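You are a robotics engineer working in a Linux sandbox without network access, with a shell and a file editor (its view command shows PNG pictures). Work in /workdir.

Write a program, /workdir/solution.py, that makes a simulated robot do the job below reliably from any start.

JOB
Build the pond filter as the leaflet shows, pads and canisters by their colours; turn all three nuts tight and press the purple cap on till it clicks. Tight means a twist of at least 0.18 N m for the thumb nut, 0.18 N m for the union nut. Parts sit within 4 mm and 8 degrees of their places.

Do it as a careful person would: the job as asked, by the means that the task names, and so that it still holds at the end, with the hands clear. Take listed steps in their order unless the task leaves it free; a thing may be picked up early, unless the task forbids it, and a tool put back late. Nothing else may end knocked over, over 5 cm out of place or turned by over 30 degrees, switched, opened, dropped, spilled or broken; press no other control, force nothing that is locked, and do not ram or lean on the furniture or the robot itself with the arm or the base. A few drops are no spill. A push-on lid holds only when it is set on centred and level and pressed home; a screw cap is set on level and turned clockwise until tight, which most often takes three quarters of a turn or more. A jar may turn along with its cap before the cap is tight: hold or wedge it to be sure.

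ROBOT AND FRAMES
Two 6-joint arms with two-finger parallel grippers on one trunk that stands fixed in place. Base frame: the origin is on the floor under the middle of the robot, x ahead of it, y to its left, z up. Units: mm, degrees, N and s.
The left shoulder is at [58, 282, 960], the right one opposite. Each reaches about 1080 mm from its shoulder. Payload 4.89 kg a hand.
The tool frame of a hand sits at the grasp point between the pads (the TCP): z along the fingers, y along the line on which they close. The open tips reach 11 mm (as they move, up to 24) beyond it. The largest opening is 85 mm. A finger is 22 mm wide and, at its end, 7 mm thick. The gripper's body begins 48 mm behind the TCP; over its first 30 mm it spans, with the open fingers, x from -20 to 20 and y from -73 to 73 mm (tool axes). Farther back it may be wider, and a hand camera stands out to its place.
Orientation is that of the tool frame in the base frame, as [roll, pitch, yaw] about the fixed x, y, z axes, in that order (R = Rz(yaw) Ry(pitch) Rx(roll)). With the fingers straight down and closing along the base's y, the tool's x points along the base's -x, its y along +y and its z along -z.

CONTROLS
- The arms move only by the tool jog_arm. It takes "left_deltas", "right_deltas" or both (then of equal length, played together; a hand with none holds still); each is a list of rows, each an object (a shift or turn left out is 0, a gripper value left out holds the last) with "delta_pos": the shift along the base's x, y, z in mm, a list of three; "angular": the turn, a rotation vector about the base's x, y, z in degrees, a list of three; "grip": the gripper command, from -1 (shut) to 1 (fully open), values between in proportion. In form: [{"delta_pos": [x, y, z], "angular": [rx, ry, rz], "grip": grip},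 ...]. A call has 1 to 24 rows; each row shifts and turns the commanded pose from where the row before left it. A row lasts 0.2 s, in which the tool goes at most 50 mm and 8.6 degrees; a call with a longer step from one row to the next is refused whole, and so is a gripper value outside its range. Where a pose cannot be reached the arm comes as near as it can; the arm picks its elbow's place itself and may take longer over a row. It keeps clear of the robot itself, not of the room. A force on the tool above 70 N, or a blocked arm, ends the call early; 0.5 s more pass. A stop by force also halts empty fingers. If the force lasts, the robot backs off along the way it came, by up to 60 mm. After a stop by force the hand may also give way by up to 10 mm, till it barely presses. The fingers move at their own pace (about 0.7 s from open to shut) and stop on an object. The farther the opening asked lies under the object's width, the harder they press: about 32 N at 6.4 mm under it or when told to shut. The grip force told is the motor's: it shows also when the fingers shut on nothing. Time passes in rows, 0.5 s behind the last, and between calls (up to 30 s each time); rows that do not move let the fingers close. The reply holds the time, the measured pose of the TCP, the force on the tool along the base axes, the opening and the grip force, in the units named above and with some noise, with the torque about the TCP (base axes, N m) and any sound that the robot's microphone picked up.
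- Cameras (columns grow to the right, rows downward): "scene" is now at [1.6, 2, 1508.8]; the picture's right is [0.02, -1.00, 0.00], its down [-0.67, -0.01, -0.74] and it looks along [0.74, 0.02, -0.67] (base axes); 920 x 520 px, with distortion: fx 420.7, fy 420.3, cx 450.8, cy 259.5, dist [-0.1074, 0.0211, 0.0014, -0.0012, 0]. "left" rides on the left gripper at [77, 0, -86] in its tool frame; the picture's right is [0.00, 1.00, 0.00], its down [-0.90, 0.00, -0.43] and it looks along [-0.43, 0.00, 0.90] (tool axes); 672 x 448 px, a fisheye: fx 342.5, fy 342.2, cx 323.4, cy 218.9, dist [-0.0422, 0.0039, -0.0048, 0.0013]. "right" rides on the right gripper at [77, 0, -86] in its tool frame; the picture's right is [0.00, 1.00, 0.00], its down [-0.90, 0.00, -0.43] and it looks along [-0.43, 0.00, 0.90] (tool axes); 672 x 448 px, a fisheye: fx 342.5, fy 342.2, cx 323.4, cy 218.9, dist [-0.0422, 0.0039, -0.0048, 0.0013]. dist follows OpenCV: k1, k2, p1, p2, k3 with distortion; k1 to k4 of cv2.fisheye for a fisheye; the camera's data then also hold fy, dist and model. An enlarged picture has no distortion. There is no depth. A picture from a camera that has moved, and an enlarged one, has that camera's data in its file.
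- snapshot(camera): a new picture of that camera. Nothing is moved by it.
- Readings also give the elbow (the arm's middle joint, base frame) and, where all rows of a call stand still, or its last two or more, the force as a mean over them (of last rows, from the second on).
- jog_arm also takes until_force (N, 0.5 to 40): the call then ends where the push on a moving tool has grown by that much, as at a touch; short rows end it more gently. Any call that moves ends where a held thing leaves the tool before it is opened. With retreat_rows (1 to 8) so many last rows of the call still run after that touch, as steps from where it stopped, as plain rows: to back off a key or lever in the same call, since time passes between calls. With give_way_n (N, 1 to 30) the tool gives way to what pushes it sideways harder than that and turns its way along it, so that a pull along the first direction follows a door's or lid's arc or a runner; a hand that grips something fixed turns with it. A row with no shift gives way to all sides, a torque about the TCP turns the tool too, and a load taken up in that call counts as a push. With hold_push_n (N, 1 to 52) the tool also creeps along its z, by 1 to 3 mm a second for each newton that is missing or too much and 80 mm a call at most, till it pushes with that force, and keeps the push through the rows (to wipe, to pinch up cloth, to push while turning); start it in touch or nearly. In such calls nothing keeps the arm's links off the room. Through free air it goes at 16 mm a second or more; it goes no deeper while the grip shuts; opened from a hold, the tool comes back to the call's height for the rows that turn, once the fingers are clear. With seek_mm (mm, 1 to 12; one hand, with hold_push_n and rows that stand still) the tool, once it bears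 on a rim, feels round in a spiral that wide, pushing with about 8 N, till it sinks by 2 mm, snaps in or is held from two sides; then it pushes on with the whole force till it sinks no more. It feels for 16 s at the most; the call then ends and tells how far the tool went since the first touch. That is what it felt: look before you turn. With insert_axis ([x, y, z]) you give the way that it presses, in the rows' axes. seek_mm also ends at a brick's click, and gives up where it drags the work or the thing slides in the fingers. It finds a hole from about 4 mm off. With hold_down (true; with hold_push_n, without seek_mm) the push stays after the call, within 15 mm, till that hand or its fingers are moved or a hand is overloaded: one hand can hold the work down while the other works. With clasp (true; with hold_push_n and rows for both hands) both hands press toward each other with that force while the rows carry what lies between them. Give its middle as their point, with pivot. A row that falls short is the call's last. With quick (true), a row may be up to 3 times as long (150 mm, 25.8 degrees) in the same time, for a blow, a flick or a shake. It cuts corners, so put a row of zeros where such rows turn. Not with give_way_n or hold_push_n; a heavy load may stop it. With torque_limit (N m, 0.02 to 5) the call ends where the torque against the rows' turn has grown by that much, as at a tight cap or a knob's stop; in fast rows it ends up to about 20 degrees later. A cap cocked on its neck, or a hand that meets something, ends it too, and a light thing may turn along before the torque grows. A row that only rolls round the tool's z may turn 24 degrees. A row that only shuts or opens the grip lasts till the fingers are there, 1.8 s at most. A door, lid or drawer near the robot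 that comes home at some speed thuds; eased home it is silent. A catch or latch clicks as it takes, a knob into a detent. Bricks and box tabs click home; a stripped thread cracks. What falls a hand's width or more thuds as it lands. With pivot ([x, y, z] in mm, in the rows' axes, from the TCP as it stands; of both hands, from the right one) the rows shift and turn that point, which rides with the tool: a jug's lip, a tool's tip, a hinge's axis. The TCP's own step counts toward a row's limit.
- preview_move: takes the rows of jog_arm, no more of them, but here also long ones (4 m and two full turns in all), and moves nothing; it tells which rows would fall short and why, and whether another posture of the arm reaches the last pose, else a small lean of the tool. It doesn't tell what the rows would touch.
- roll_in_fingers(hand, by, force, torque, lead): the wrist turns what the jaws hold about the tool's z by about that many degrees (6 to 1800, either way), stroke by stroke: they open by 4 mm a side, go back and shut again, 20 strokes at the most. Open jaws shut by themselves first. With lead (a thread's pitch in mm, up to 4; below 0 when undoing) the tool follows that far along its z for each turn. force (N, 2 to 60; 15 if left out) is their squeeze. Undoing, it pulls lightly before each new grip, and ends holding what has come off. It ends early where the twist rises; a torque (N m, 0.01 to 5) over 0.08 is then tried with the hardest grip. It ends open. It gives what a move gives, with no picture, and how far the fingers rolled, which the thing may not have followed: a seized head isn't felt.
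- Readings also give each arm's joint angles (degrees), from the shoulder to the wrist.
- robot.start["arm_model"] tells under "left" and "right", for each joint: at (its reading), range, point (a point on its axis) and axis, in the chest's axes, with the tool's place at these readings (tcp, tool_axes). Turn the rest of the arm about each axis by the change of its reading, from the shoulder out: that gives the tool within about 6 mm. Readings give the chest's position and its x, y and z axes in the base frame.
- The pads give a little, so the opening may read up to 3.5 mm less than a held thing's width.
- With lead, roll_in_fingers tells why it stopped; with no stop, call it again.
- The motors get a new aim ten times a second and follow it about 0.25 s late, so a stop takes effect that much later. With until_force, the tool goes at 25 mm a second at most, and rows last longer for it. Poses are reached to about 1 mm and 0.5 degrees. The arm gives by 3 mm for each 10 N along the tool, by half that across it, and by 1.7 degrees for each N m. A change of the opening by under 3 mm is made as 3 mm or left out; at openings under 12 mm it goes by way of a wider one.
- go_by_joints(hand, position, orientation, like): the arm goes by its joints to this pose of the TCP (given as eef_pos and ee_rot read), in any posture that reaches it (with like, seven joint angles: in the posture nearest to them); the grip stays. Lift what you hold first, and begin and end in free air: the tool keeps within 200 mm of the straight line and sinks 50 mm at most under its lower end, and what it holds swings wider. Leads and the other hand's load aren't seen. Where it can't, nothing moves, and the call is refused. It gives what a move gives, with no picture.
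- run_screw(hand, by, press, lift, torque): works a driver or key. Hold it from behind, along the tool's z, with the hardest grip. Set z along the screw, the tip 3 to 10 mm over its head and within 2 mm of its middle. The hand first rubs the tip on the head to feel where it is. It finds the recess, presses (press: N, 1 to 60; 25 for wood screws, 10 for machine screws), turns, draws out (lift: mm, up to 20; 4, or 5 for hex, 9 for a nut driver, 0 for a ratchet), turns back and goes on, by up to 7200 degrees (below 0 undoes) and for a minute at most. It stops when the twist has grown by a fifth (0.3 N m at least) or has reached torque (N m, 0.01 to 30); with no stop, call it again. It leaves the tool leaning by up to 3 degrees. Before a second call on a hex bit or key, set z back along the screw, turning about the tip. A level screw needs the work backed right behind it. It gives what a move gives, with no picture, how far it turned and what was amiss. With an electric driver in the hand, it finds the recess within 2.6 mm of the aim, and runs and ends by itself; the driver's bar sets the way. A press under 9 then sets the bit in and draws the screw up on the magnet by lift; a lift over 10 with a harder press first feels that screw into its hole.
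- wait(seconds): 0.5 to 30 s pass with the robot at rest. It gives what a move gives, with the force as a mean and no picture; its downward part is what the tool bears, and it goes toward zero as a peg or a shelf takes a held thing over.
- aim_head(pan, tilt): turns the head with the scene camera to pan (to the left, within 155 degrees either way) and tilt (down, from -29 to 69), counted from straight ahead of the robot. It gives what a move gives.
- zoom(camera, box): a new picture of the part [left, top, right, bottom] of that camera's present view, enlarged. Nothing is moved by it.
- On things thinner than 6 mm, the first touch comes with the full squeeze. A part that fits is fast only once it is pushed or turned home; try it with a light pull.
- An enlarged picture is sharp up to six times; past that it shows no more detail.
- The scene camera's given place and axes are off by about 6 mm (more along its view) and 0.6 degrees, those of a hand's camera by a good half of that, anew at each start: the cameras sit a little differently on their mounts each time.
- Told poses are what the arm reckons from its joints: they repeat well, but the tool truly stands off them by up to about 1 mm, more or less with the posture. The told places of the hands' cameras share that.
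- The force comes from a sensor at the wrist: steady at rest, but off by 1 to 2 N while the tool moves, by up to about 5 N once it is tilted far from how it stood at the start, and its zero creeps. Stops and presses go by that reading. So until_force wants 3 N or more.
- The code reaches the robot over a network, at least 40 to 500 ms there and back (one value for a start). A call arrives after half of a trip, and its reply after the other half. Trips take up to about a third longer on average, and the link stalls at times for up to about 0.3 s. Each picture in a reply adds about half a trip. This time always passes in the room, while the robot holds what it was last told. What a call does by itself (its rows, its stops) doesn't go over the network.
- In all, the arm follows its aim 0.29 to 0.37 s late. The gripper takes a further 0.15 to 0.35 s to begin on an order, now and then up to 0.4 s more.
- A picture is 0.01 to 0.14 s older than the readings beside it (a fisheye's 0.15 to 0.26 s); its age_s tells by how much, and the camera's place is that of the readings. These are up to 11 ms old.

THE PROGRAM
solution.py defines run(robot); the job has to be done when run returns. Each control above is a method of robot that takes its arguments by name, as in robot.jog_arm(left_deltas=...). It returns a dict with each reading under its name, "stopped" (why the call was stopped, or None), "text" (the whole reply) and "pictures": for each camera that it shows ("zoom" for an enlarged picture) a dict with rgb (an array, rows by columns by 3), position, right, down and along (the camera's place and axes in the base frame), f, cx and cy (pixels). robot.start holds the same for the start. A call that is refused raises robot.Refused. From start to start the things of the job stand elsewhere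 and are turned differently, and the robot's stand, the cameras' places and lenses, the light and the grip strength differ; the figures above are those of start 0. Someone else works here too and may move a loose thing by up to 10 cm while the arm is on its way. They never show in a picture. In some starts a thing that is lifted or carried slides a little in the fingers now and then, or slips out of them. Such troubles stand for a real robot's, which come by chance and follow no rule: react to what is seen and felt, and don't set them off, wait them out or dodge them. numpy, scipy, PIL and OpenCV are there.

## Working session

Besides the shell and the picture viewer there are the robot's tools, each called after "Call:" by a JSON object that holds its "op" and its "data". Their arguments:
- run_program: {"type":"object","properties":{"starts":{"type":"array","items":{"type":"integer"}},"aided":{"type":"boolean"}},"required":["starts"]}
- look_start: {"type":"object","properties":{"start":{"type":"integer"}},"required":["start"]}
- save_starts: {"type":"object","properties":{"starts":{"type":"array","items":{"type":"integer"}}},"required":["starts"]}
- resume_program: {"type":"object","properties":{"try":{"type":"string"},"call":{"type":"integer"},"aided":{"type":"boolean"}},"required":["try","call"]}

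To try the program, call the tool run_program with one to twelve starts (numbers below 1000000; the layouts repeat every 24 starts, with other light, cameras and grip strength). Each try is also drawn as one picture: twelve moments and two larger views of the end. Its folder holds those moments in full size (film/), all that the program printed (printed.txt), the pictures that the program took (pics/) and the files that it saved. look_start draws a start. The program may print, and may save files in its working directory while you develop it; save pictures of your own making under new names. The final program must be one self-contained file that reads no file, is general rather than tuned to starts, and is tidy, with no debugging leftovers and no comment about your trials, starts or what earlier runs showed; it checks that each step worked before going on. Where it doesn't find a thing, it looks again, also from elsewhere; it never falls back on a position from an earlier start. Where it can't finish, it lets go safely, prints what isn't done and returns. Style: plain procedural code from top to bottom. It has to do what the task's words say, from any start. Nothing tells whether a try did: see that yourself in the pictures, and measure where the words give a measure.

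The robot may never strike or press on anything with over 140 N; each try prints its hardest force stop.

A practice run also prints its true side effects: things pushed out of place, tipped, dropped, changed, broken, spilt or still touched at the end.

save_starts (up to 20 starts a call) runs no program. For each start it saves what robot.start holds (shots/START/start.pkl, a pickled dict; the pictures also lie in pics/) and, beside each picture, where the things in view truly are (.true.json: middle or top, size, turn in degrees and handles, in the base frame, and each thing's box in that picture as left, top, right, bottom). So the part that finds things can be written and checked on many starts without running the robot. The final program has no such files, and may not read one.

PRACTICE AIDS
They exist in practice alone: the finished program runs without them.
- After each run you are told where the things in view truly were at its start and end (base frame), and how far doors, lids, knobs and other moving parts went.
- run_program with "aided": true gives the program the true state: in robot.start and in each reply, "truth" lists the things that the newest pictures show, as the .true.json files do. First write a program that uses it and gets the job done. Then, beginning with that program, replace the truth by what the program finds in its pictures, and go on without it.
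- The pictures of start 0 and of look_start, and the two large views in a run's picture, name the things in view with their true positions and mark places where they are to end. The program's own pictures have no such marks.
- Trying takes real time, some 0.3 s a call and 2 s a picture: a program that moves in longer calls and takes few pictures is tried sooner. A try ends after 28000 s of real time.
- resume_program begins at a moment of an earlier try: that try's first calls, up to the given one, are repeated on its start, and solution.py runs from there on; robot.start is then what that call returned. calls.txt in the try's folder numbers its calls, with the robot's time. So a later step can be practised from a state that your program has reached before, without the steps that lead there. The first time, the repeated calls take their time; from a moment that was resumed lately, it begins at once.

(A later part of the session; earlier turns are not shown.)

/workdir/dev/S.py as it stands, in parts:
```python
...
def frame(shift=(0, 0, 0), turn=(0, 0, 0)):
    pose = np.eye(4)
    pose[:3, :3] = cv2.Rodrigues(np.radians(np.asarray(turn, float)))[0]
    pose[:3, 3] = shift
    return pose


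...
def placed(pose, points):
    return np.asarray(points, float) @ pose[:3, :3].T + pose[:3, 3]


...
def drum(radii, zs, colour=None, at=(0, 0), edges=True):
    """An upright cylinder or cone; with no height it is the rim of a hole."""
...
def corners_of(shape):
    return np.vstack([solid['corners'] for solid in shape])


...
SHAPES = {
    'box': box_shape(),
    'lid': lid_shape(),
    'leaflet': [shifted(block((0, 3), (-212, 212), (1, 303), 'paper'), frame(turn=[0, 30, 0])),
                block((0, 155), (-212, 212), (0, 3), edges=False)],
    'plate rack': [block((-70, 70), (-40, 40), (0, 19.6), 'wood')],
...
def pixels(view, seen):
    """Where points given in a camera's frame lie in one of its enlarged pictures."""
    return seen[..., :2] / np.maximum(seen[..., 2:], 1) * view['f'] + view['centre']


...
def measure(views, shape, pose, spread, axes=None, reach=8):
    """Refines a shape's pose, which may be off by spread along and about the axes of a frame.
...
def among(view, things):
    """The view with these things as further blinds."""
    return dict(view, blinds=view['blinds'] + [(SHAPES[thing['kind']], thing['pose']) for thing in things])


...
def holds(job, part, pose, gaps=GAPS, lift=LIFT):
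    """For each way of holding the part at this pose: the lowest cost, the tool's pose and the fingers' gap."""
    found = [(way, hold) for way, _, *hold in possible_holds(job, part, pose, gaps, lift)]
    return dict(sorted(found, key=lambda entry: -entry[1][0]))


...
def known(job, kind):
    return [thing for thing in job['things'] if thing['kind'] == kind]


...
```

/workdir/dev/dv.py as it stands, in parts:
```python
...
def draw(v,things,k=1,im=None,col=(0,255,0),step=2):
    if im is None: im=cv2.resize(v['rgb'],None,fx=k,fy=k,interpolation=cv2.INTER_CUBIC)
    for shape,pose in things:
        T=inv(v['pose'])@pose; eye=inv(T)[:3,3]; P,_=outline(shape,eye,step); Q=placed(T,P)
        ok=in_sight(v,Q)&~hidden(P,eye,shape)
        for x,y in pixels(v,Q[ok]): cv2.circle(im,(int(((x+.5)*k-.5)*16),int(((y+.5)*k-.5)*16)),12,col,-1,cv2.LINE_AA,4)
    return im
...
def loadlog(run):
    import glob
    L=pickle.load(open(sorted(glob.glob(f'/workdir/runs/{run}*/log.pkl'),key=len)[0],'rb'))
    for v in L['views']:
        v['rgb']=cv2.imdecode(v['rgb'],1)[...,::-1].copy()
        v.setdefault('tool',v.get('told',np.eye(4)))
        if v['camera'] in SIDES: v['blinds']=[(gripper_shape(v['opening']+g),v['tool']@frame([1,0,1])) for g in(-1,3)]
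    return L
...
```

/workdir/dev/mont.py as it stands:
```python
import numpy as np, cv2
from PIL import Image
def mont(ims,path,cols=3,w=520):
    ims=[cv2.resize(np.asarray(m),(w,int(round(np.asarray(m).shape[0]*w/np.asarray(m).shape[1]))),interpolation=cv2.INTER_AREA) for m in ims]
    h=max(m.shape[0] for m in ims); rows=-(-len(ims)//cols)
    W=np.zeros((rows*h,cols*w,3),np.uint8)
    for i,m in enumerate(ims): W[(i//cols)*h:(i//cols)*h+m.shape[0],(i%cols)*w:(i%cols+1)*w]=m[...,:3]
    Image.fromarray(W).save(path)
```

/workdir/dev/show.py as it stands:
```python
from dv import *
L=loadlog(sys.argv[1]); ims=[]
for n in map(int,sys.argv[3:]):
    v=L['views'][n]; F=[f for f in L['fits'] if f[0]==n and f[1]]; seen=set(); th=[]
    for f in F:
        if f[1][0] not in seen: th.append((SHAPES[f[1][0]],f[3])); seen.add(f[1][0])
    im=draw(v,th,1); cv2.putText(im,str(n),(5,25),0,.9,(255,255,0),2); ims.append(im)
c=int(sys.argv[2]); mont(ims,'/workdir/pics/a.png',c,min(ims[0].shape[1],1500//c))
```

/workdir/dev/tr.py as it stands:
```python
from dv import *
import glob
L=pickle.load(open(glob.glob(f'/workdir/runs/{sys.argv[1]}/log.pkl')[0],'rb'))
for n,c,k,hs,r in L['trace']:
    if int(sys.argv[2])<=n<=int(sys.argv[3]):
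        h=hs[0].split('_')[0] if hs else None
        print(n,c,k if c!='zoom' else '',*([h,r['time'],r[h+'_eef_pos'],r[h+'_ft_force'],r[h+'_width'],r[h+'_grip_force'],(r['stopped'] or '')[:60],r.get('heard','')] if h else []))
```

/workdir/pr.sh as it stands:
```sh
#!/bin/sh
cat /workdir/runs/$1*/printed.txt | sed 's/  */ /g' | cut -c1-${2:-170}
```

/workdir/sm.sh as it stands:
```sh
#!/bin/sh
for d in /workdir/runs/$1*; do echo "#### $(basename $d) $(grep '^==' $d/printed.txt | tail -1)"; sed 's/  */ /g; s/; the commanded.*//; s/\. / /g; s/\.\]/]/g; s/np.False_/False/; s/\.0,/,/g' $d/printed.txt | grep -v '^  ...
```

```bash
cd /workdir && ./sm.sh 026 110 52
```

```text
#### 026_start14 == cap (0, -92, 32.6) True  call 691  t=1898
 SURVEY scene 12 18 missing ['brush', 'sleeve'] 10s lying ['thumb nut', 'thumb nut']
 SCOUR 16 brush [925 620] 0.80 [867 590 781] t0 TRUE[-0.2 0.4 0.1] y-80 t0 4s
 SCOUR 21 sleeve [ 965 -140] 0.94 [ 965 -147 792] t0 TRUE[ 0.2 0 -0.2] y-56 t0 4s
 DROP at row 4 of 16 call 59
 SCOUR 29 plate [925 300] 0.88 [957 338 744] t89 TRUE[ 0.3 0 -0.1] y-104 t86 5s
 plan plate [947 298 743] None 0.2s
 plan plate [947 298 743] None 0.2s
 SCOUR 39 plate [925 300] 0.88 [957 338 744] t89 TRUE[ 0.4 0.3 -0.4] y-104 t86 4s
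 plan plate [947 298 743] None 0.2s
 ASIDE ('blue pad', ('left', 0, 0), [695, 530, 740.0])
 inspect False plate [-0.4 -2.1 0.5] 6.7 TRUE[ 0 -0.6 -0.2] y90 t0
 take False green pad ('left', 0, -5) 84.9 0.1 call 183
 SCOUR 65 green pad [925 300] 0.84 [917 273 780] t28 TRUE[ 0.2 -0.4 0.6] y-103 t28 6s
 take False green pad ('left', 0, -5) 84.9 0.1 call 196
 DROP at row 1 of 11 call 332
 SCOUR 104 lid [805 100] 0.87 [724 92 769] t0 TRUE[ 0.2 -0.3 -0.5] y-90 t0 8s
 DROP at row 7 of 19 call 486
 SCOUR 125 hose tail [885 -60] 0.77 [906 -50 750] t97 TRUE[0.3 0.2 0.1] y31 t97 5s
 plan hose tail [918 -72 753] None 0.6s
 SCOUR 131 hose tail [885 -60] 0.77 [906 -50 750] t97 TRUE[ 0.4 0.3 -0.2] y31 t97 5s
 plan hose tail [918 -73 753] None 0.6s
 ASIDE None
== hose tail (0, 83, 34.1) False call 514 t=1410
 !! 558 stopped in row 3 (right hand): the held thing left the tool
 SCOUR 143 sleeve [ 965 -140] 0.94 [ 965 -145 792] t0 TRUE[ 0.5 0.2 -0.2] y-63 t0 5s
 take False sleeve ('right', 0, -20) 85.2 0.2 call 572
 DROP at row 4 of 13 call 579
 SCOUR 150 sleeve [925 -60] 0.95 [933 -77 792] t0 TRUE[ 0.3 -0.2 -0.2] y-51 t0 5s
 DROP at row 3 of 12 call 635
 SCOUR 165 cap [ 805 -220] 0.88 [ 818 -250 760] t90 5s
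#### 026_start15 == cap (0, -92, 32.6) True  call 1403  t=2875
 DROP at row 7 of 14 call 69
 SCOUR 27 blue pad [885 40] 0.84 [880 61 815] t45 TRUE[ 0.5 0.5 -0.6] y-86 t46 7s
 DROP at row 1 of 13 call 122
 SCOUR 41 green pad [845 160] 0.89 [844 189 780] t0 TRUE[-0.1 0.1 1 ] y-96 t0 6s
 DROP at row 6 of 19 call 160
 SCOUR 52 red pad [845 120] 0.86 [823 159 767] t63 TRUE[0.5 0.1 0.8] y146 t63 6s
 take False red pad ('left', 1, -45) 85.2 0.1 call 192
 DROP at row 7 of 17 call 248
 SCOUR 75 brush [805 160] 0.82 [802 192 756] t90 TRUE[-0.5 0.5 0.2] y37 t90 4s
 DROP at row 3 of 24 call 287
 SCOUR 86 brush [685 200] 0.82 [684 239 756] t90 TRUE[-0.8 0.1 0.4] y-121 t90 5s
 DROP at row 9 of 22 call 430
 SCOUR 114 thumb nut [ 805 -400] 0.79 [ 837 -432 753] t88 TRUE[ 52.9 290.8 81.4] y-149 t0 6s
 DROP at row 2 of 18 call 526
 SCOUR 129 hose tail [ 885 -440] 0.81 [ 920 -467 750] t97 TRUE[-0.7 0.4 0.4] y-106 t97 5s
 DROP at row 6 of 16 call 569
 SCOUR 140 union nut [845 80] 0.76 [808 25 751] t0 6s
 lower False [0.2 0.3 9.3] [1.7, 0, 0.7] True 36.0 call 597
 lower False [ 0.6 -0.6 9.2] [1.5, 0.4, 0.3] True 36.0 call 603
 lower False [-0.1 -0.8 17.5] [1.5, 0.1, -0.8] True 36.0 call 609
 lower False [0.7 0.2 8.8] [2.5, 0.2, 0.9] True 36.0 call 615
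 lower False [-0.2 0.5 8.9] [1.5, -0.2, 0.9] True 36.0 call 621
 lower False [ 0.5 -0.9 9 ] [2.9, 0.3, 0.1] True 36.0 call 627
 lower False [-0.4 -0.2 8.8] [2.5, -0.1, 0.5] True 36.0 call 633
 inspect False union nut [-0.9 0.6 10 ] 0.5 
 lower False [ 0.2 -0 8.9] [0.2, -0.9, 0.9] True 36.0 call 649
 lower False [ 0.5 -0.3 9 ] [-0.6, -0.7, 0.9] True 36.0 call 655
 lower False [-0.4 -0.6 8.7] [0.6, -1.8, 1.1] True 36.0 call 661
 lower False [0.6 0.8 9 ] [1, -0.4, 1.0] True 36.0 call 667
 lower False [-0.1 0.2 8.8] [0.1, -0.6, 0.4] True 36.0 call 673
 lower False [ 0.9 -0.7 8.9] [0, -0.7, 1.5] True 36.0 call 679
 lower False [-0.1 -0.5 8.8] [0.4, -0.8, 0.5] True 36.0 call 685
 inspect False union nut [-1 0 10.6] 1.2 
 lower False [0.2 0.2 9.1] [0.3, 0, 0.8] True 35.2 call 701
 lower False [ 0.1 -0.2 9 ] [0.7, -0.4, 0.6] True 35.2 call 707
 lower False [ 0.5 -0.2 9.2] [0.5, -0.3, 0.7] True 35.2 call 713
 lower False [-0.2 0 9.3] [0.7, -0.5, 1.5] True 35.2 call 719
 lower False [ 0.4 -0.1 8.9] [0.1, -1.2, 0.4] True 35.2 call 725
 lower False [ 0.4 0.9 46.1] [0.5, -0.4, 1.5] True 34.8 call 731
 lower False [0.7 0.9 9 ] [0.9, -0.5, 1.7] True 34.8 call 737
 inspect False union nut [-0 1.5 10.8] 1.4 
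 lower False [ 0 -0.1 9.3] [0.6, -0.9, 1.1] True 36.0 call 753
 lower False [-0.3 0.5 9.3] [0.2, -0.7, 1.4] True 36.0 call 759
 lower False [-0.1 -0.3 16.9] [-0.6, -1.1, 0.6] True 36.0 call 765
 lower False [1.2 0.7 8.8] [0.4, -0.1, 0.8] True 36.0 call 771
 lower False [-0.4 1.2 9.5] [-1.1, 0.4, 1.4] True 36.0 call 777
 lower False [ 0.2 -0.3 9.1] [0.1, -0.6, 1.5] True 36.0 call 783
 lower False [0.1 0.7 8.9] [0.1, -0.2, 1.3] True 36.0 call 789
 inspect False union nut [-0.4 1 10.4] 0.9 
 lower False [0.6 0.1 9.4] [-0.3, -0.9, 1.7] True 35.2 call 805
 lower False [-0.1 0.2 9 ] [0.9, -0.8, 1.4] True 35.2 call 811
 lower False [-0.3 -0.5 9 ] [0.7, -0.5, 0.8] True 35.2 call 817
#### 026_start16 == cap (0, -92, 32.6) False  call 1695  t=4032
 DROP at row 2 of 15 call 37
 SCOUR 19 green pad [845 300] 0.91 [838 268 781] t0 TRUE[-0.3 0.2 0.4] y-77 t0 5s
 SCOUR 28 plate [925 340] 0.68 [929 385 746] t91 TRUE[ 0.2 -0 -1.5] y-117 t86 5s
 plan plate [947 422 746] None 0.2s
 plan plate [947 422 746] None 0.3s
 SCOUR 38 plate [925 420] 0.68 [929 385 746] t91 TRUE[ 0.2 -0.3 -2 ] y-117 t86 5s
 plan plate [947 422 747] None 0.2s
 ASIDE ('blue pad', ('left', 0, 0), [835, 630, 740.0])
 SCOUR 45 blue pad [845 340] 0.79 [834 337 752] t90 TRUE[-0.7 -0.9 -0.1] y-113 t90 6s
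 take False blue pad ('left', 0, 0) 85.3 0.1 call 111
 plan plate [947 422 747] None 0.3s
 SCOUR 51 plate [925 420] 0.65 [929 385 746] t91 TRUE[ 0.1 -0.5 -2.1] y-117 t86 5s
 SCOUR 59 plate [925 260] 0.76 [929 385 745] t90 TRUE[-0.3 -0.1 -1.3] y-117 t86 5s
 plan plate [948 422 745] None 0.2s
 ASIDE ('blue pad', ('left', 8, -175), [815, 656, 752.0])
 DROP at row 0 of 24 call 194
 SCOUR 80 blue pad [805 580] 0.79 [844 613 752] t91 TRUE[ 0.9 -1 -0.2] y-61 t90 6s
 DROP at row 4 of 12 call 241
 SCOUR 91 green pad [925 140] 0.87 [881 159 814] t42 TRUE[ 0.1 -0.7 -0.2] y-86 t43 6s
 DROP at row 1 of 18 call 312
 SCOUR 114 brush [685 620] 0.85 [710 658 756] t90 TRUE[ 0.5 -0.9 0.2] y14 t90 4s
 DROP at row 3 of 24 call 377
 SCOUR 129 brush [685 660] 0.91 [715 716 756] t90 TRUE[ 0.9 -0.6 -0 ] y12 t90 4s
 DROP at row 8 of 15 call 416
 SCOUR 140 black canister [925 20] 0.83 [867 20 785] t53 TRUE[-0.7 -0.8 -0.9] y122 t53 6s
 SCOUR 154 white canister [ 685 -140] 0.77 [ 667 -124 781] t0 TRUE[-0.1 -0.1 -0.2] y165 t0 5s
 take False white canister ('left', 0, -5) 85.3 0.0 call 476
 SCOUR 161 white canister [ 685 -140] 0.76 [ 667 -124 781] t0 TRUE[-0 -0.1 -0.1] y165 t0 5s
 take False white canister ('left', 0, -5) 85.3 0.0 call 491
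 SCOUR 168 white canister [ 685 -140] 0.76 [ 667 -124 781] t0 TRUE[-0.2 -0.3 0.3] y165 t0 6s
 take False white canister ('left', 0, -5) 85.3 0.1 call 506
 DROP at row 0 of 13 call 514
 SCOUR 175 white canister [ 725 -140] 0.77 [ 723 -157 759] t90 TRUE[-0.5 -0.5 -0.1] y-121 t90 6s
 DROP at row 17 of 24 call 589
 SCOUR 193 thumb nut [765 -60] 0.82 [775 -41 753] t87 TRUE[ 229.3 -322.5 0.2] y128 t87 5s
 DROP at row 6 of 24 call 673
 SCOUR 205 thumb nut [ 925 -380] 0.79 [ 946 -377 753] t87 TRUE[-0.4 -0.4 0.4] y90 t87 5s
 inspect False thumb nut [ 1 0.7 -2.8] 0.9 TRUE[ 0.7 -0.1 -0.6] y-3 t0
 DROP at row 8 of 19 call 769
 SCOUR 241 hose tail [845 20] 0.68 [874 -6 854] t111 TRUE[ 0.3 -0.6 -0.4] y86 t111 6s
 DROP at row 7 of 16 call 908
 SCOUR 260 sleeve [925 -60] 0.96 [929 -95 792] t0 TRUE[-0.9 -0.6 0.2] y-171 t0 5s
 DROP at row 2 of 13 call 965
 SCOUR 275 cap [885 -20] 0.91 [890 -55 762] t179 5s
 plan cap [890 -55 784] None 0.6s
 SCOUR 281 cap [885 -60] 0.87 [890 -55 761] t179 5s
 SCOUR 291 cap [ 765 -220] 0.85 [ 762 -214 761] t0 5s
 take False cap ('right', 0, -45) 85.3 0.0 call 1025
 lower False [ 0.8 0.4 23.6] [0.2, 0.4, 1.0] True 39.7 call 1040
 lower False [ 0.6 -0.1 22.9] [-0.7, 0.2, 1.6] True 39.7 call 1046
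 lower False [-0.4 -0 22.9] [-0.4, 0.2, 1.8] True 39.7 call 1052
 lower False [ 0.5 -0.2 22.8] [0.2, 0.3, 1.2] True 39.7 call 1058
#### 026_start17 == cap (0, -92, 32.6) True  call 892  t=2472
 DROP at row 3 of 19 call 53
 SCOUR 23 plate [845 460] 0.79 [868 463 759] t67 TRUE[ 0.8 -0.8 -0.3] y-94 t66 5s
 DROP at row 2 of 23 call 92
 SCOUR 34 blue pad [845 140] 0.73 [1027 341 780] t1 TRUE[0.4 0 0.9] y161 t0 5s
 take False blue pad ('left', 1, -25) 85.1 0.1 call 109
 inspect False blue pad [ 2.5 2.1 -0.9] 0.3 TRUE[2.9 2.2 0.1] y87 t0
 DROP at row 2 of 13 call 148
 SCOUR 50 green pad [845 300] 0.88 [886 347 753] t90 TRUE[-0.2 -0.1 -0.5] y110 t90 5s
 take False green pad ('left', 1, 45) 85.1 0.1 call 181
 SCOUR 65 red pad [925 420] 0.86 [912 433 759] t79 TRUE[-0.1 0.8 0.4] y-90 t79 6s
 take False red pad ('left', 0, -10) 84.8 0.1 call 212
 DROP at row 14 of 24 call 238
 SCOUR 76 brush [845 340] 0.93 [886 355 756] t90 TRUE[ 0.6 -0 0.3] y-47 t90 4s
 DROP at row 10 of 21 call 308
 SCOUR 95 brush [845 340] 0.91 [885 354 756] t90 TRUE[ 0.4 -0.2 0.2] y-117 t90 4s
 DROP at row 4 of 11 call 378
 SCOUR 113 white canister [885 -20] 0.83 [835 -18 847] t0 TRUE[ 0.4 -0.6 0.1] y56 t0 7s
 DROP at row 1 of 20 call 552
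 SCOUR 138 hose tail [1045 -380] 0.78 [1052 -370 750] t97 TRUE[-0.4 0.3 0.2] y30 t97 5s
 SCOUR 145 hose tail [1045 -380] 0.79 [1057 -370 750] t97 TRUE[ 0.3 0.2 -0 ] y35 t97 5s
 take False hose tail ('right', 0, 90) 85.1 0.1 call 589
 SCOUR 152 hose tail [1045 -380] 0.79 [1062 -371 750] t97 TRUE[ 0.4 -0.4 0.3] y32 t97 5s
 take False hose tail ('right', 0, -85) 85.1 0.1 call 610
 SCOUR 159 hose tail [1045 -380] 0.79 [1067 -370 750] t97 TRUE[-0.1 -0.2 0.4] y32 t97 4s
 take False hose tail ('right', 0, 90) 84.8 0.0 call 631
 SCOUR 166 hose tail [1045 -380] 0.80 [1071 -369 750] t97 TRUE[ 0.7 0.2 -0.3] y30 t97 5s
 take False hose tail ('right', 0, -85) 85.1 0.0 call 652
 SCOUR 173 hose tail [1045 -340] 0.79 [1087 -365 750] t97 TRUE[-0.2 -0.1 -0.1] y21 t97 5s
 take False hose tail ('right', 0, -80) 85.1 0.0 call 673
 DROP at row 0 of 16 call 754
 SCOUR 192 sleeve [ 805 -260] 0.92 [ 777 -278 792] t0 TRUE[0.2 0.2 0 ] y-10 t0 4s
 DROP at row 2 of 15 call 793
 SCOUR 203 lamp [ 845 -100] 0.94 [ 880 -142 749] t87 TRUE[ 0 0.2 -0.1] y-127 t87 4s
 DROP at row 4 of 14 call 850
 SCOUR 217 cap [ 805 -100] 0.75 [783 -97 759] t90 5s
```

```bash
cd /workdir && ./pr.sh 026_start16 150 | grep -n 'm side' | awk 'NR%12==0' | cut -c1-90 | head -20; ./pr.sh 026_start16 130 | grep -A28 'SCOUR 275'; ./pr.sh 026_start16 130 | grep -B4 -A3 'SCOUR 161';  ./pr.sh 026_start17 130 | grep -B4 -A3 'SCOUR 152'; cd dev; python tr.py 026_start17 590 598
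```

```text
220: m side 146 box [ 0.2 -0. 1.2 -0.1 0. 0.1] 0.87 
434: m side 270 lid [ 0.9 0.7 -0. 0.1 -0. 0. ] 0.71 TRUE[-0.7 -0.7 0.3] y-90 t0
515: m side 324 lid [-0.2 0.9 0.5 -0.1 -0.1 -0.3] 0.36 TRUE[ -2.5 -33.4 -0.3] y-89 t0
575: m side 362 lid [-0.6 0.8 -0.1 -0.1 -0.1 -0.3] 0.35 TRUE[ -2.7 -32.2 0.3] y-89 t0
629: m side 393 lid [-0.7 1.1 0.3 -0.1 -0.1 -0.5] 0.39 TRUE[ -2.7 -32.9 -0.3] y-89 t0
689: m side 431 lid [-0.5 0.9 0.3 -0.1 -0.1 -0.4] 0.37 TRUE[ -2.9 -32.7 -0.1] y-89 t0
749: m side 469 lid [-0.4 0.9 0.7 -0.1 -0.1 -0.4] 0.37 TRUE[ -2.3 -33.6 0.1] y-89 t0
 SCOUR 275 cap [885. -20.] 0.91 [890. -55. 762.] t179 5s
 plan cap [890. -55. 784.] None 0.6s
 SCOUR 281 cap [885. -60.] 0.87 [890. -55. 761.] t179 5s
 plan cap [890. -55. 783.] ('80.1', ('right', 1, 135), np.False_, [760.0, -203.0, 760.0]) 47.5s
 m 285 cap [ 0.9 2.7 0.3 -0. 0. -1.7] 0.55 
 m 285 cap [-0.2 0.6 -0.1 0. -0. 1.6] 0.92 
 take True cap ('right', 1, 135) 39.7 36.5 call 1000
 m side 287 lid [-0.1 -0.5 -0.2 0. 0. -0.1] 0.41 TRUE[ 0.3 -34.2 0.9] y-89 t0
 m 286 cap [-1.2 0.1 0.2 -0.1 2.4 0.1] 0.26 
 m 286 cap [-1.1 -0.2 -3.4 0.3 -2.6 -0.3] 0.40 
 lower True [-0.3 -0.1 -1.7] [1.4, -1.9, -1.6] False 38.3 call 1007
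 plan cap [ 760. -203. 758.] ('17.1', ('right', 0, -45), True, [891.0, 8.0, 839.0]) 0.8s
 m 288 cap [ 1.4 7.1 0. -0. -0. 2.3] 0.12 
 m 288 cap [ 0.5 7.3 0. -0. -0. -0.4] 0.13 
 SCOUR 291 cap [ 765. -220.] 0.85 [ 762. -214. 761.] t0 5s
 take False cap ('right', 0, -45) 85.3 0.0 call 1025
 plan cap [ 762. -214. 739.] ('8.0', ('left', 0, -15), True, [891.0, 8.0, 839.0]) 0.9s
 m 295 cap [-0.4 0.1 -0. -0. -0. -0. ] 0.56 
 m 295 cap [ 0.3 -0.6 -0.2 0. -0. -0.1] 0.78 
 take True cap ('left', 0, -15) 39.7 36.6 call 1034
 m side 297 lid [-0.8 0.8 -0.1 -0.1 -0.1 -0.3] 0.35 TRUE[ -3.1 -32. 0.1] y-89 t0
 m 296 cap [-0. -0.1 0.2 -0.2 -0.1 0. ] 0.57 
 m 296 cap [ 2.5 0.1 -3.2 0.2 -0. -0.1] 0.75 
 lower False [ 0.8 0.4 23.6] [0.2, 0.4, 1.0] True 39.7 call 1040
 m side 299 lid [-0.6 0.9 -0.1 -0.1 -0.1 -0.3] 0.35 TRUE[ -2.6 -32.4 -0.2] y-89 t0
 m 298 cap [-0.4 0.1 0.3 -0.1 -0. 0.1] 0.86 
 m 298 cap [-0.4 0.1 0.3 -0.1 -0. 0.1] 0.85 
 lower False [ 0.6 -0.1 22.9] [-0.7, 0.2, 1.6] True 39.7 call 1046
 m side 301 lid [-0.6 1.1 0.6 -0.1 -0.1 -0.4] 0.36 TRUE[ -3. -32.9 0. ] y-89 t0
 take False white canister ('left', 0, -5) 85.3 0.0 call 476
 plan white canister [ 667. -124. 740.] ('4.8', ('left', 0, -5), True, [852.0, 8.0, 746.0]) 1.2s
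 m 158 white canister [-3.6 4.1 -0. -0. 0. 0.1] 0.25 TRUE[ 3.5 -4.2 -0.1] y165 t0
 m 158 white canister [ 0.1 -0.4 0.1 -0. 0. -0.1] 0.49 TRUE[-0.1 0.3 -0.2] y165 t0
 SCOUR 161 white canister [ 685. -140.] 0.76 [ 667. -124. 781.] t0 TRUE[-0. -0.1 -0.1] y165 t0 5s
 take False white canister ('left', 0, -5) 85.3 0.0 call 491
 plan white canister [ 667. -124. 740.] ('4.8', ('left', 0, -5), True, [852.0, 8.0, 746.0]) 1.1s
 m 165 white canister [-2.8 4. -0. 0. 0. 0.1] 0.25 TRUE[ 2.7 -4.1 -0.1] y165 t0
 take False hose tail ('right', 0, 90) 85.1 0.1 call 589
 plan hose tail [1070. -392. 753.] ('63.7', ('right', 0, -85), np.False_, [693.0, -378.0, 754.0]) 21.2s
 m 149 hose tail [-0.7 0.8 -0.1 0. 0. 2.2] 0.31 TRUE[ 0.7 -0.7 0. ] y35 t97
 m 149 hose tail [ 0.1 -0.1 0. 0. 0. 0.1] 0.73 TRUE[ 0.2 0.3 -0. ] y35 t97
 SCOUR 152 hose tail [1045. -380.] 0.79 [1062. -371. 750.] t97 TRUE[ 0.4 -0.4 0.3] y32 t97 5s
 take False hose tail ('right', 0, -85) 85.1 0.1 call 610
 plan hose tail [1074. -393. 753.] ('72.9', ('right', 0, 90), np.False_, [715.0, 134.0, 754.0]) 20.4s
 m 156 hose tail [-1.9 3.1 0. -0. -0. 2.1] 0.31 TRUE[ 2. -3.6 0.3] y32 t97
590 jog_arm {} right 1661.1 [1044.9, -361.5, 871.6] [0.2, 1.1, 0.4] 85.1 0.1  
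591 jog_arm {} right 1662.7 [1044.9, -361.6, 871.3] [0.3, 1.0, 0.3] 85.1 0.0  
592 zoom 
593 jog_arm {} right 1664.8 [1044.9, -361.6, 871.3] [0.3, 1.1, 0.1] 30.1 0.0  
594 jog_arm {} right 1666.3 [1045.8, -361.5, 871.6] [0.3, 1.4, 0.1] 30.1 0.1  
595 jog_arm {'until_force': 6} right 1671.1 [1044.8, -361.6, 771.1] [-0.1, 1.3, 0.7] 30.1 0.1  
596 jog_arm {} right 1672.9 [1045.2, -361.9, 778.4] [-1.8, 0.7, 10.3] 0.0 20.3  
597 jog_arm {} right 1675.0 [1045.0, -361.2, 830.9] [0.2, 1.0, -0.3] 7.9 0.0  
598 jog_arm {} right 1677.4 [1045.0, -361.2, 831.1] [0.3, 1.3, -0.3] 85.1 0.0  
```

```bash
cd /workdir/dev; python tr.py 026_start16 961 990; OPENBLAS_NUM_THREADS=1 python show.py 026_start16 4 158 286 287 295; python - <<'E'
from dv import *
L=pickle.load(open('/workdir/runs/026_start16/log.pkl','rb'))
for n in range(268,286): print(n,L['views'][n]['call'],[t['centre'] for t in L['views'][n]['truth'] if t['name']=='filter lid'],end='; ')
E
```

```text
961 jog_arm {} left 2567.4 [810.6, -142.6, 889.0] [-0.2, 0.8, 0.4] 53.9 0.1  
962 jog_arm {} left 2569.0 [810.1, -143.8, 877.3] [-0.5, 0.4, 0.2] 53.9 0.0  
963 jog_arm {'until_force': 6} left 2573.4 [810.5, -142.4, 788.1] [-0.4, 0.7, 1.0] 53.9 0.1  
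964 jog_arm {} left 2575.7 [810.6, -142.4, 788.5] [-0.3, 0.6, 1.3] 39.7 37.1  
965 jog_arm {} left 2577.1 [810.5, -142.3, 828.0] [-0.3, 0.8, -0.1] 39.7 36.7  
966 jog_arm {} left 2580.6 [887.8, 11.1, 950.7] [-0.4, 0.5, 0.5] 49.3 0.1  thud
967 jog_arm {} left 2582.6 [887.7, 11.0, 950.8] [-0.4, 0.6, 0.4] 0.0 29.3  
968 jog_arm {} left 2584.8 [887.8, 11.1, 1011.4] [-0.3, 0.8, 0.2] 8.1 0.1  
969 jog_arm {} left 2587.4 [887.8, 11.0, 1011.2] [-0.3, 0.3, 0.2] 84.7 0.1  
970 jog_arm {} left 2591.9 [560.5, 530.4, 1169.6] [-1.0, 0.6, 0.8] 84.7 0.1  
971 zoom 
972 zoom 
973 jog_arm {} right 2599.3 [805.1, 73.7, 926.1] [1.6, -1.7, -3.4] 85.3 0.1  
974 jog_arm {} right 2601.0 [805.1, 73.7, 926.5] [1.6, -1.5, -3.3] 85.3 0.1  
975 zoom 
976 jog_arm {} right 2604.6 [856.6, -20.6, 958.7] [0.2, -0.9, -1.3] 85.3 0.2  
977 zoom 
978 jog_arm {} right 2607.8 [781.9, -20.0, 936.4] [1.1, -0.5, -2.4] 85.3 0.0  
979 zoom 
980 jog_arm {} right 2611.6 [860.9, -123.6, 929.5] [0.2, -0.4, 0.2] 85.3 0.1  
981 zoom 
982 jog_arm {} right 2622.1 [560.0, -530.4, 1169.8] [0.6, 0.1, -1.1] 85.3 0.0  
983 zoom 
984 zoom 
985 jog_arm {} right 2629.5 [818.1, 36.6, 930.3] [1.1, -1.1, -2.9] 85.3 0.0  
986 jog_arm {} right 2631.1 [818.2, 36.5, 930.5] [1.3, -1.1, -2.9] 85.3 0.2  
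987 zoom 
988 jog_arm {} right 2634.7 [866.0, -59.7, 959.8] [-0.2, -1.1, -0.2] 85.3 0.1  
989 zoom 
990 jog_arm {} right 2638.1 [781.9, -61.2, 934.9] [1.5, -0.2, -2.5] 85.3 0.1  
268 942 [[890.0, 100.0, 835.0]]; 269 949 [[890.0, 100.0, 835.0]]; 270 950 [[890.0, 100.0, 835.0]]; 271 956 [[890.0, 100.0, 835.0]]; 272 960 [[890.0, 100.0, 835.0]]; 273 971 [[890.0, 100.0, 835.0]]; 274 972 [[890.0, 100.0, 835.0]]; 275 975 [[890.0, 100.0, 835.0]]; 276 977 [[890.0, 100.0, 835.0]]; 277 979 [[890.0, 100.0, 835.0]]; 278 981 [[890.0, 100.0, 835.0]]; 279 983 [[890.0, 100.0, 835.0]]; 280 984 [[890.0, 100.0, 835.0]]; 281 987 [[890.0, 100.0, 835.0]]; 282 989 [[890.0, 100.0, 835.0]]; 283 991 [[890.0, 100.0, 835.0]]; 284 993 [[890.0, 100.0, 835.0]]; 285 995 [[890.0, 100.0, 835.0]]; 
```

View /workdir/pics/a.png

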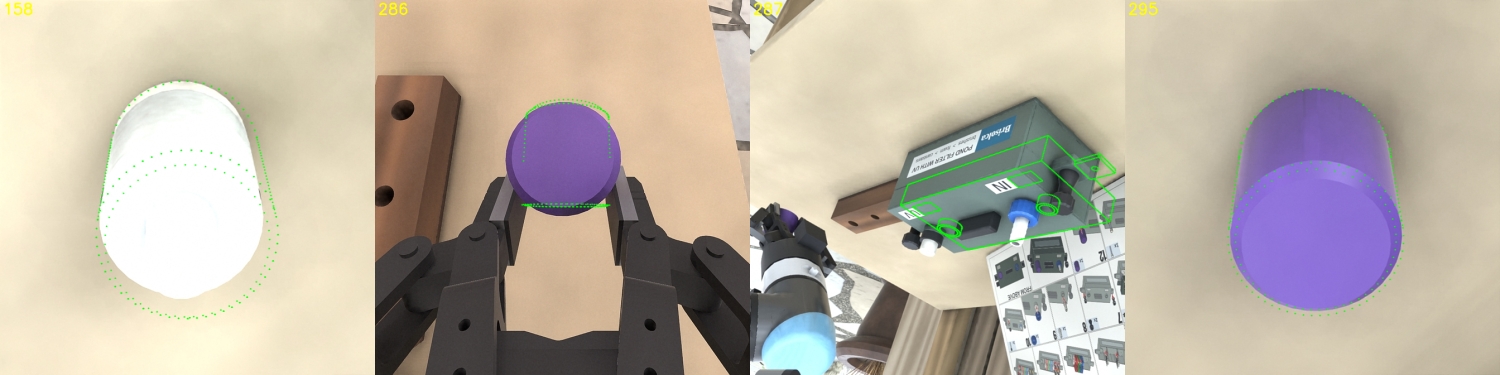

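```bash
cd /workdir/dev; ../pr.sh 026_start15 130 | grep -A9 'SCOUR 140'; ../pr.sh 026_start15 130 | grep '== union\|== hose\|inspect.*hose'; python - <<'E'
from dv import *
L=loadlog('026_start15'); ims=[]
ns,kind,place,(s,p)=[x for x in L['scours'] if x[0][0]==140][0]
def crop(v,kind,p1,k=.9,dr=True):
    q=pixels(v,placed(inv(v['pose'])@p1,corners_of(SHAPES[kind]))); c=(q.min(0)+q.max(0))/2; r=np.ptp(q,axis=0).max()*k; s=180/r
    M=np.array([[s,0,180-s*c[0]],[0,s,180-s*c[1]]]); w=dict(v,rgb=cv2.warpAffine(v['rgb'],M,(360,360),flags=cv2.INTER_CUBIC),f=v['f']*s,centre=v['centre']*s+M[:,2])
    return draw(w,[(SHAPES[kind],p1)]*dr,1,step=2.5)
ims=[crop(L['views'][n],kind,p) for n in ns]
F={f[0]:f for f in L['fits'] if f[1]==['union nut']}
ks=sorted(F); print(ks[:12])
ims+=[crop(L['views'][n],kind,F[m][3]) for n,m in ((ks[0],ks[0]),(ks[1],ks[1]),(ks[1]+1,ks[1]),(ks[8],ks[8]))]
mont(ims,'/workdir/pics/a.png',4,360)
E
cat >> dv.py <<'E'
def crop(v,kind,p1,k=.9,dr=True):
    q=pixels(v,placed(inv(v['pose'])@p1,corners_of(SHAPES[kind]))); c=(q.min(0)+q.max(0))/2; r=np.ptp(q,axis=0).max()*k; s=180/r
    M=np.array([[s,0,180-s*c[0]],[0,s,180-s*c[1]]]); w=dict(v,rgb=cv2.warpAffine(v['rgb'],M,(360,360),flags=cv2.INTER_CUBIC),f=v['f']*s,centre=v['centre']*s+M[:,2])
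    return draw(w,[(SHAPES[kind],p1)]*dr,1,step=2.5)
def job_at(run,n):
    import glob
    L=pickle.load(open(f'/workdir/runs/{run}/log.pkl','rb')); v=L['views'][n]
    f=max((int(f.split('job')[-1][:-4]),f) for f in glob.glob(f'/workdir/runs/{run}/job*.pkl') if int(f.split('job')[-1][:-4])<=v['call'])[1]
    job=pickle.load(open(f,'rb')); job['things']=v['things']; job['box']=known(job,'box')[0]; return job
E
python - <<'E'
from dv import *
job=job_at('026_start17',149); p=known(job,'hose tail')[0]; print(p['pose'])
H=holds(job,p,p['pose'])
for w in sorted(H,key=lambda w:H[w][0])[:6]: print(w,H[w][0],H[w][1][:3,3],H[w][1][2,:3],H[w][2])
print(H[('right',0,90)])
E
```

```text
 SCOUR 140 union nut [845. 80.] 0.76 [808. 25. 751.] t0 6s
 plan union nut [808. 25. 742.] ('16.2', ('left', 0, -35), True, [890.0, 83.0, 846.0]) 0.8s
 m 144 union nut [-1.5 0.1 -0.1 -0. -0. 0. ] 0.66 
 m 144 union nut [-0. 0.2 0.1 0. 0. -0. ] 0.80 
 take True union nut ('left', 0, -35) 36.0 21.5 call 591
 m side 146 lid [ 0.3 0.9 1.2 -0.1 -0. -0.1] 0.79 TRUE[-1.3 -1.7 -0.7] y-90 t0
 m 145 union nut [ 0.8 -0.1 0.7 0.1 1.2 -0.1] 0.68 
 m 145 union nut [ 0.8 -0. 0.8 0.1 1.5 -0.1] 0.70 
 lower False [0.2 0.3 9.3] [1.7, 0.0, 0.7] True 36.0 call 597
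 m side 148 lid [ 0.5 1. 0.4 -0.1 -0. -0.1] 0.76 TRUE[-0.9 -1.2 -1.1] y-90 t0
 inspect True hose tail [ 0.7 -0.4 0.4] 0.2 TRUE[ 0.6 0.4 -0.7] y124 t0
== hose tail (0, 83, 34.1) True call 559 t=1440
== union nut (0, 83, 36.3) False call 1320 t=2699
[137, 144, 145, 147, 149, 151, 153, 155, 157, 159, 160, 161]
[[   0.1    -0.85   -0.52 1070.07]
 [  -0.08   -0.53    0.84 -391.66]
 [  -0.99   -0.04   -0.12  753.13]
 [   0.      0.      0.      1.  ]]
('right', 0, -85) 30.8190752755734 [1045.35 -361.38  771.48] [ 0.2  -0.29 -0.93] 7
('right', 0, 85) 31.762538811226776 [1045.35 -361.38  771.48] [-0.2   0.29 -0.93] 7
('right', 0, -80) 32.40406225913067 [1044.38 -359.71  771.71] [ 0.28 -0.29 -0.91] 7
('right', 0, -75) 47.109833777260434 [1043.51 -358.12  771.75] [ 0.36 -0.29 -0.89] 7
('right', 0, -70) 77.35561506921502 [1042.73 -356.63  775.43] [ 0.44 -0.29 -0.85] 16
('right', 0, 95) 81.72397228199299 [1043.92 -366.74  773.24] [-0.05  0.53 -0.85] 7
[np.float64(82.89562041825111), array([[  -0.52,    0.69,    0.51, 1043.09],
       [   0.84,    0.5 ,    0.19, -365.46],
       [  -0.12,    0.53,   -0.84,  773.73],
       [   0.  ,    0.  ,    0.  ,    1.  ]]), 7]
```

View /workdir/pics/a.png

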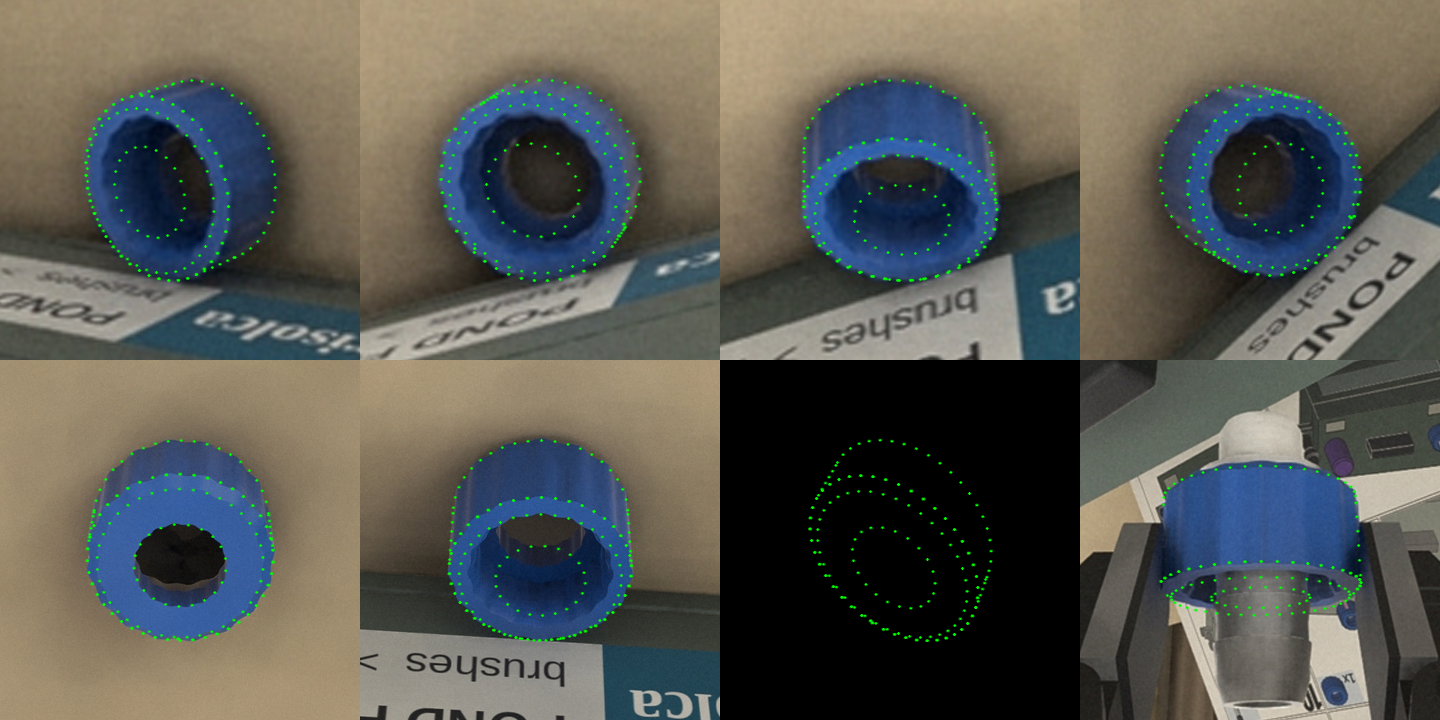

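```bash
cd /workdir/dev; python - <<'E'
from dv import *
L=loadlog('026_start15')
ns,kind,place,(s,p)=[x for x in L['scours'] if x[0][0]==140][0]
V=[L['views'][n] for n in ns]; q=frame([*p[:2,3],758.3],[180,0,0])
for r in (12.6,13,13.4,13.8,14.2,14.6):
    T,s=measure(V,SHAPES[kind][:3]+[drum(r,(0,0))],q,[1,1,1,1,1,1],reach=4); print(r,round(s,2),T[:3,3])
L=loadlog('026_start16')
ns,kind,place,(s,p)=[x for x in L['scours'] if x[0][0]==275][0]
V=[among(L['views'][n],L['views'][n]['things']) for n in ns]
for r in (16,16.5,17,17.5,18,18.5):
    T,s=measure(V,SHAPES[kind][:2]+[drum(r,(0,0))],p,[1,1,1,1,1,1],reach=4); print(r,round(s,2),T[:3,3])
E
```

```text
12.6 0.87 [807.86  24.75 758.19]
13 0.92 [807.87  24.71 758.25]
13.4 0.92 [807.97  24.68 758.26]
13.8 0.92 [808.09  24.63 758.17]
14.2 0.88 [808.18  24.57 758.04]
14.6 0.78 [808.15  24.58 758.04]
16 0.79 [889.19 -55.36 783.51]
16.5 0.84 [889.06 -55.52 783.54]
17 0.91 [889.16 -55.56 783.74]
17.5 0.92 [889.33 -55.42 783.74]
18 0.91 [889.5  -55.25 783.67]
18.5 0.84 [889.86 -55.09 783.7 ]
```

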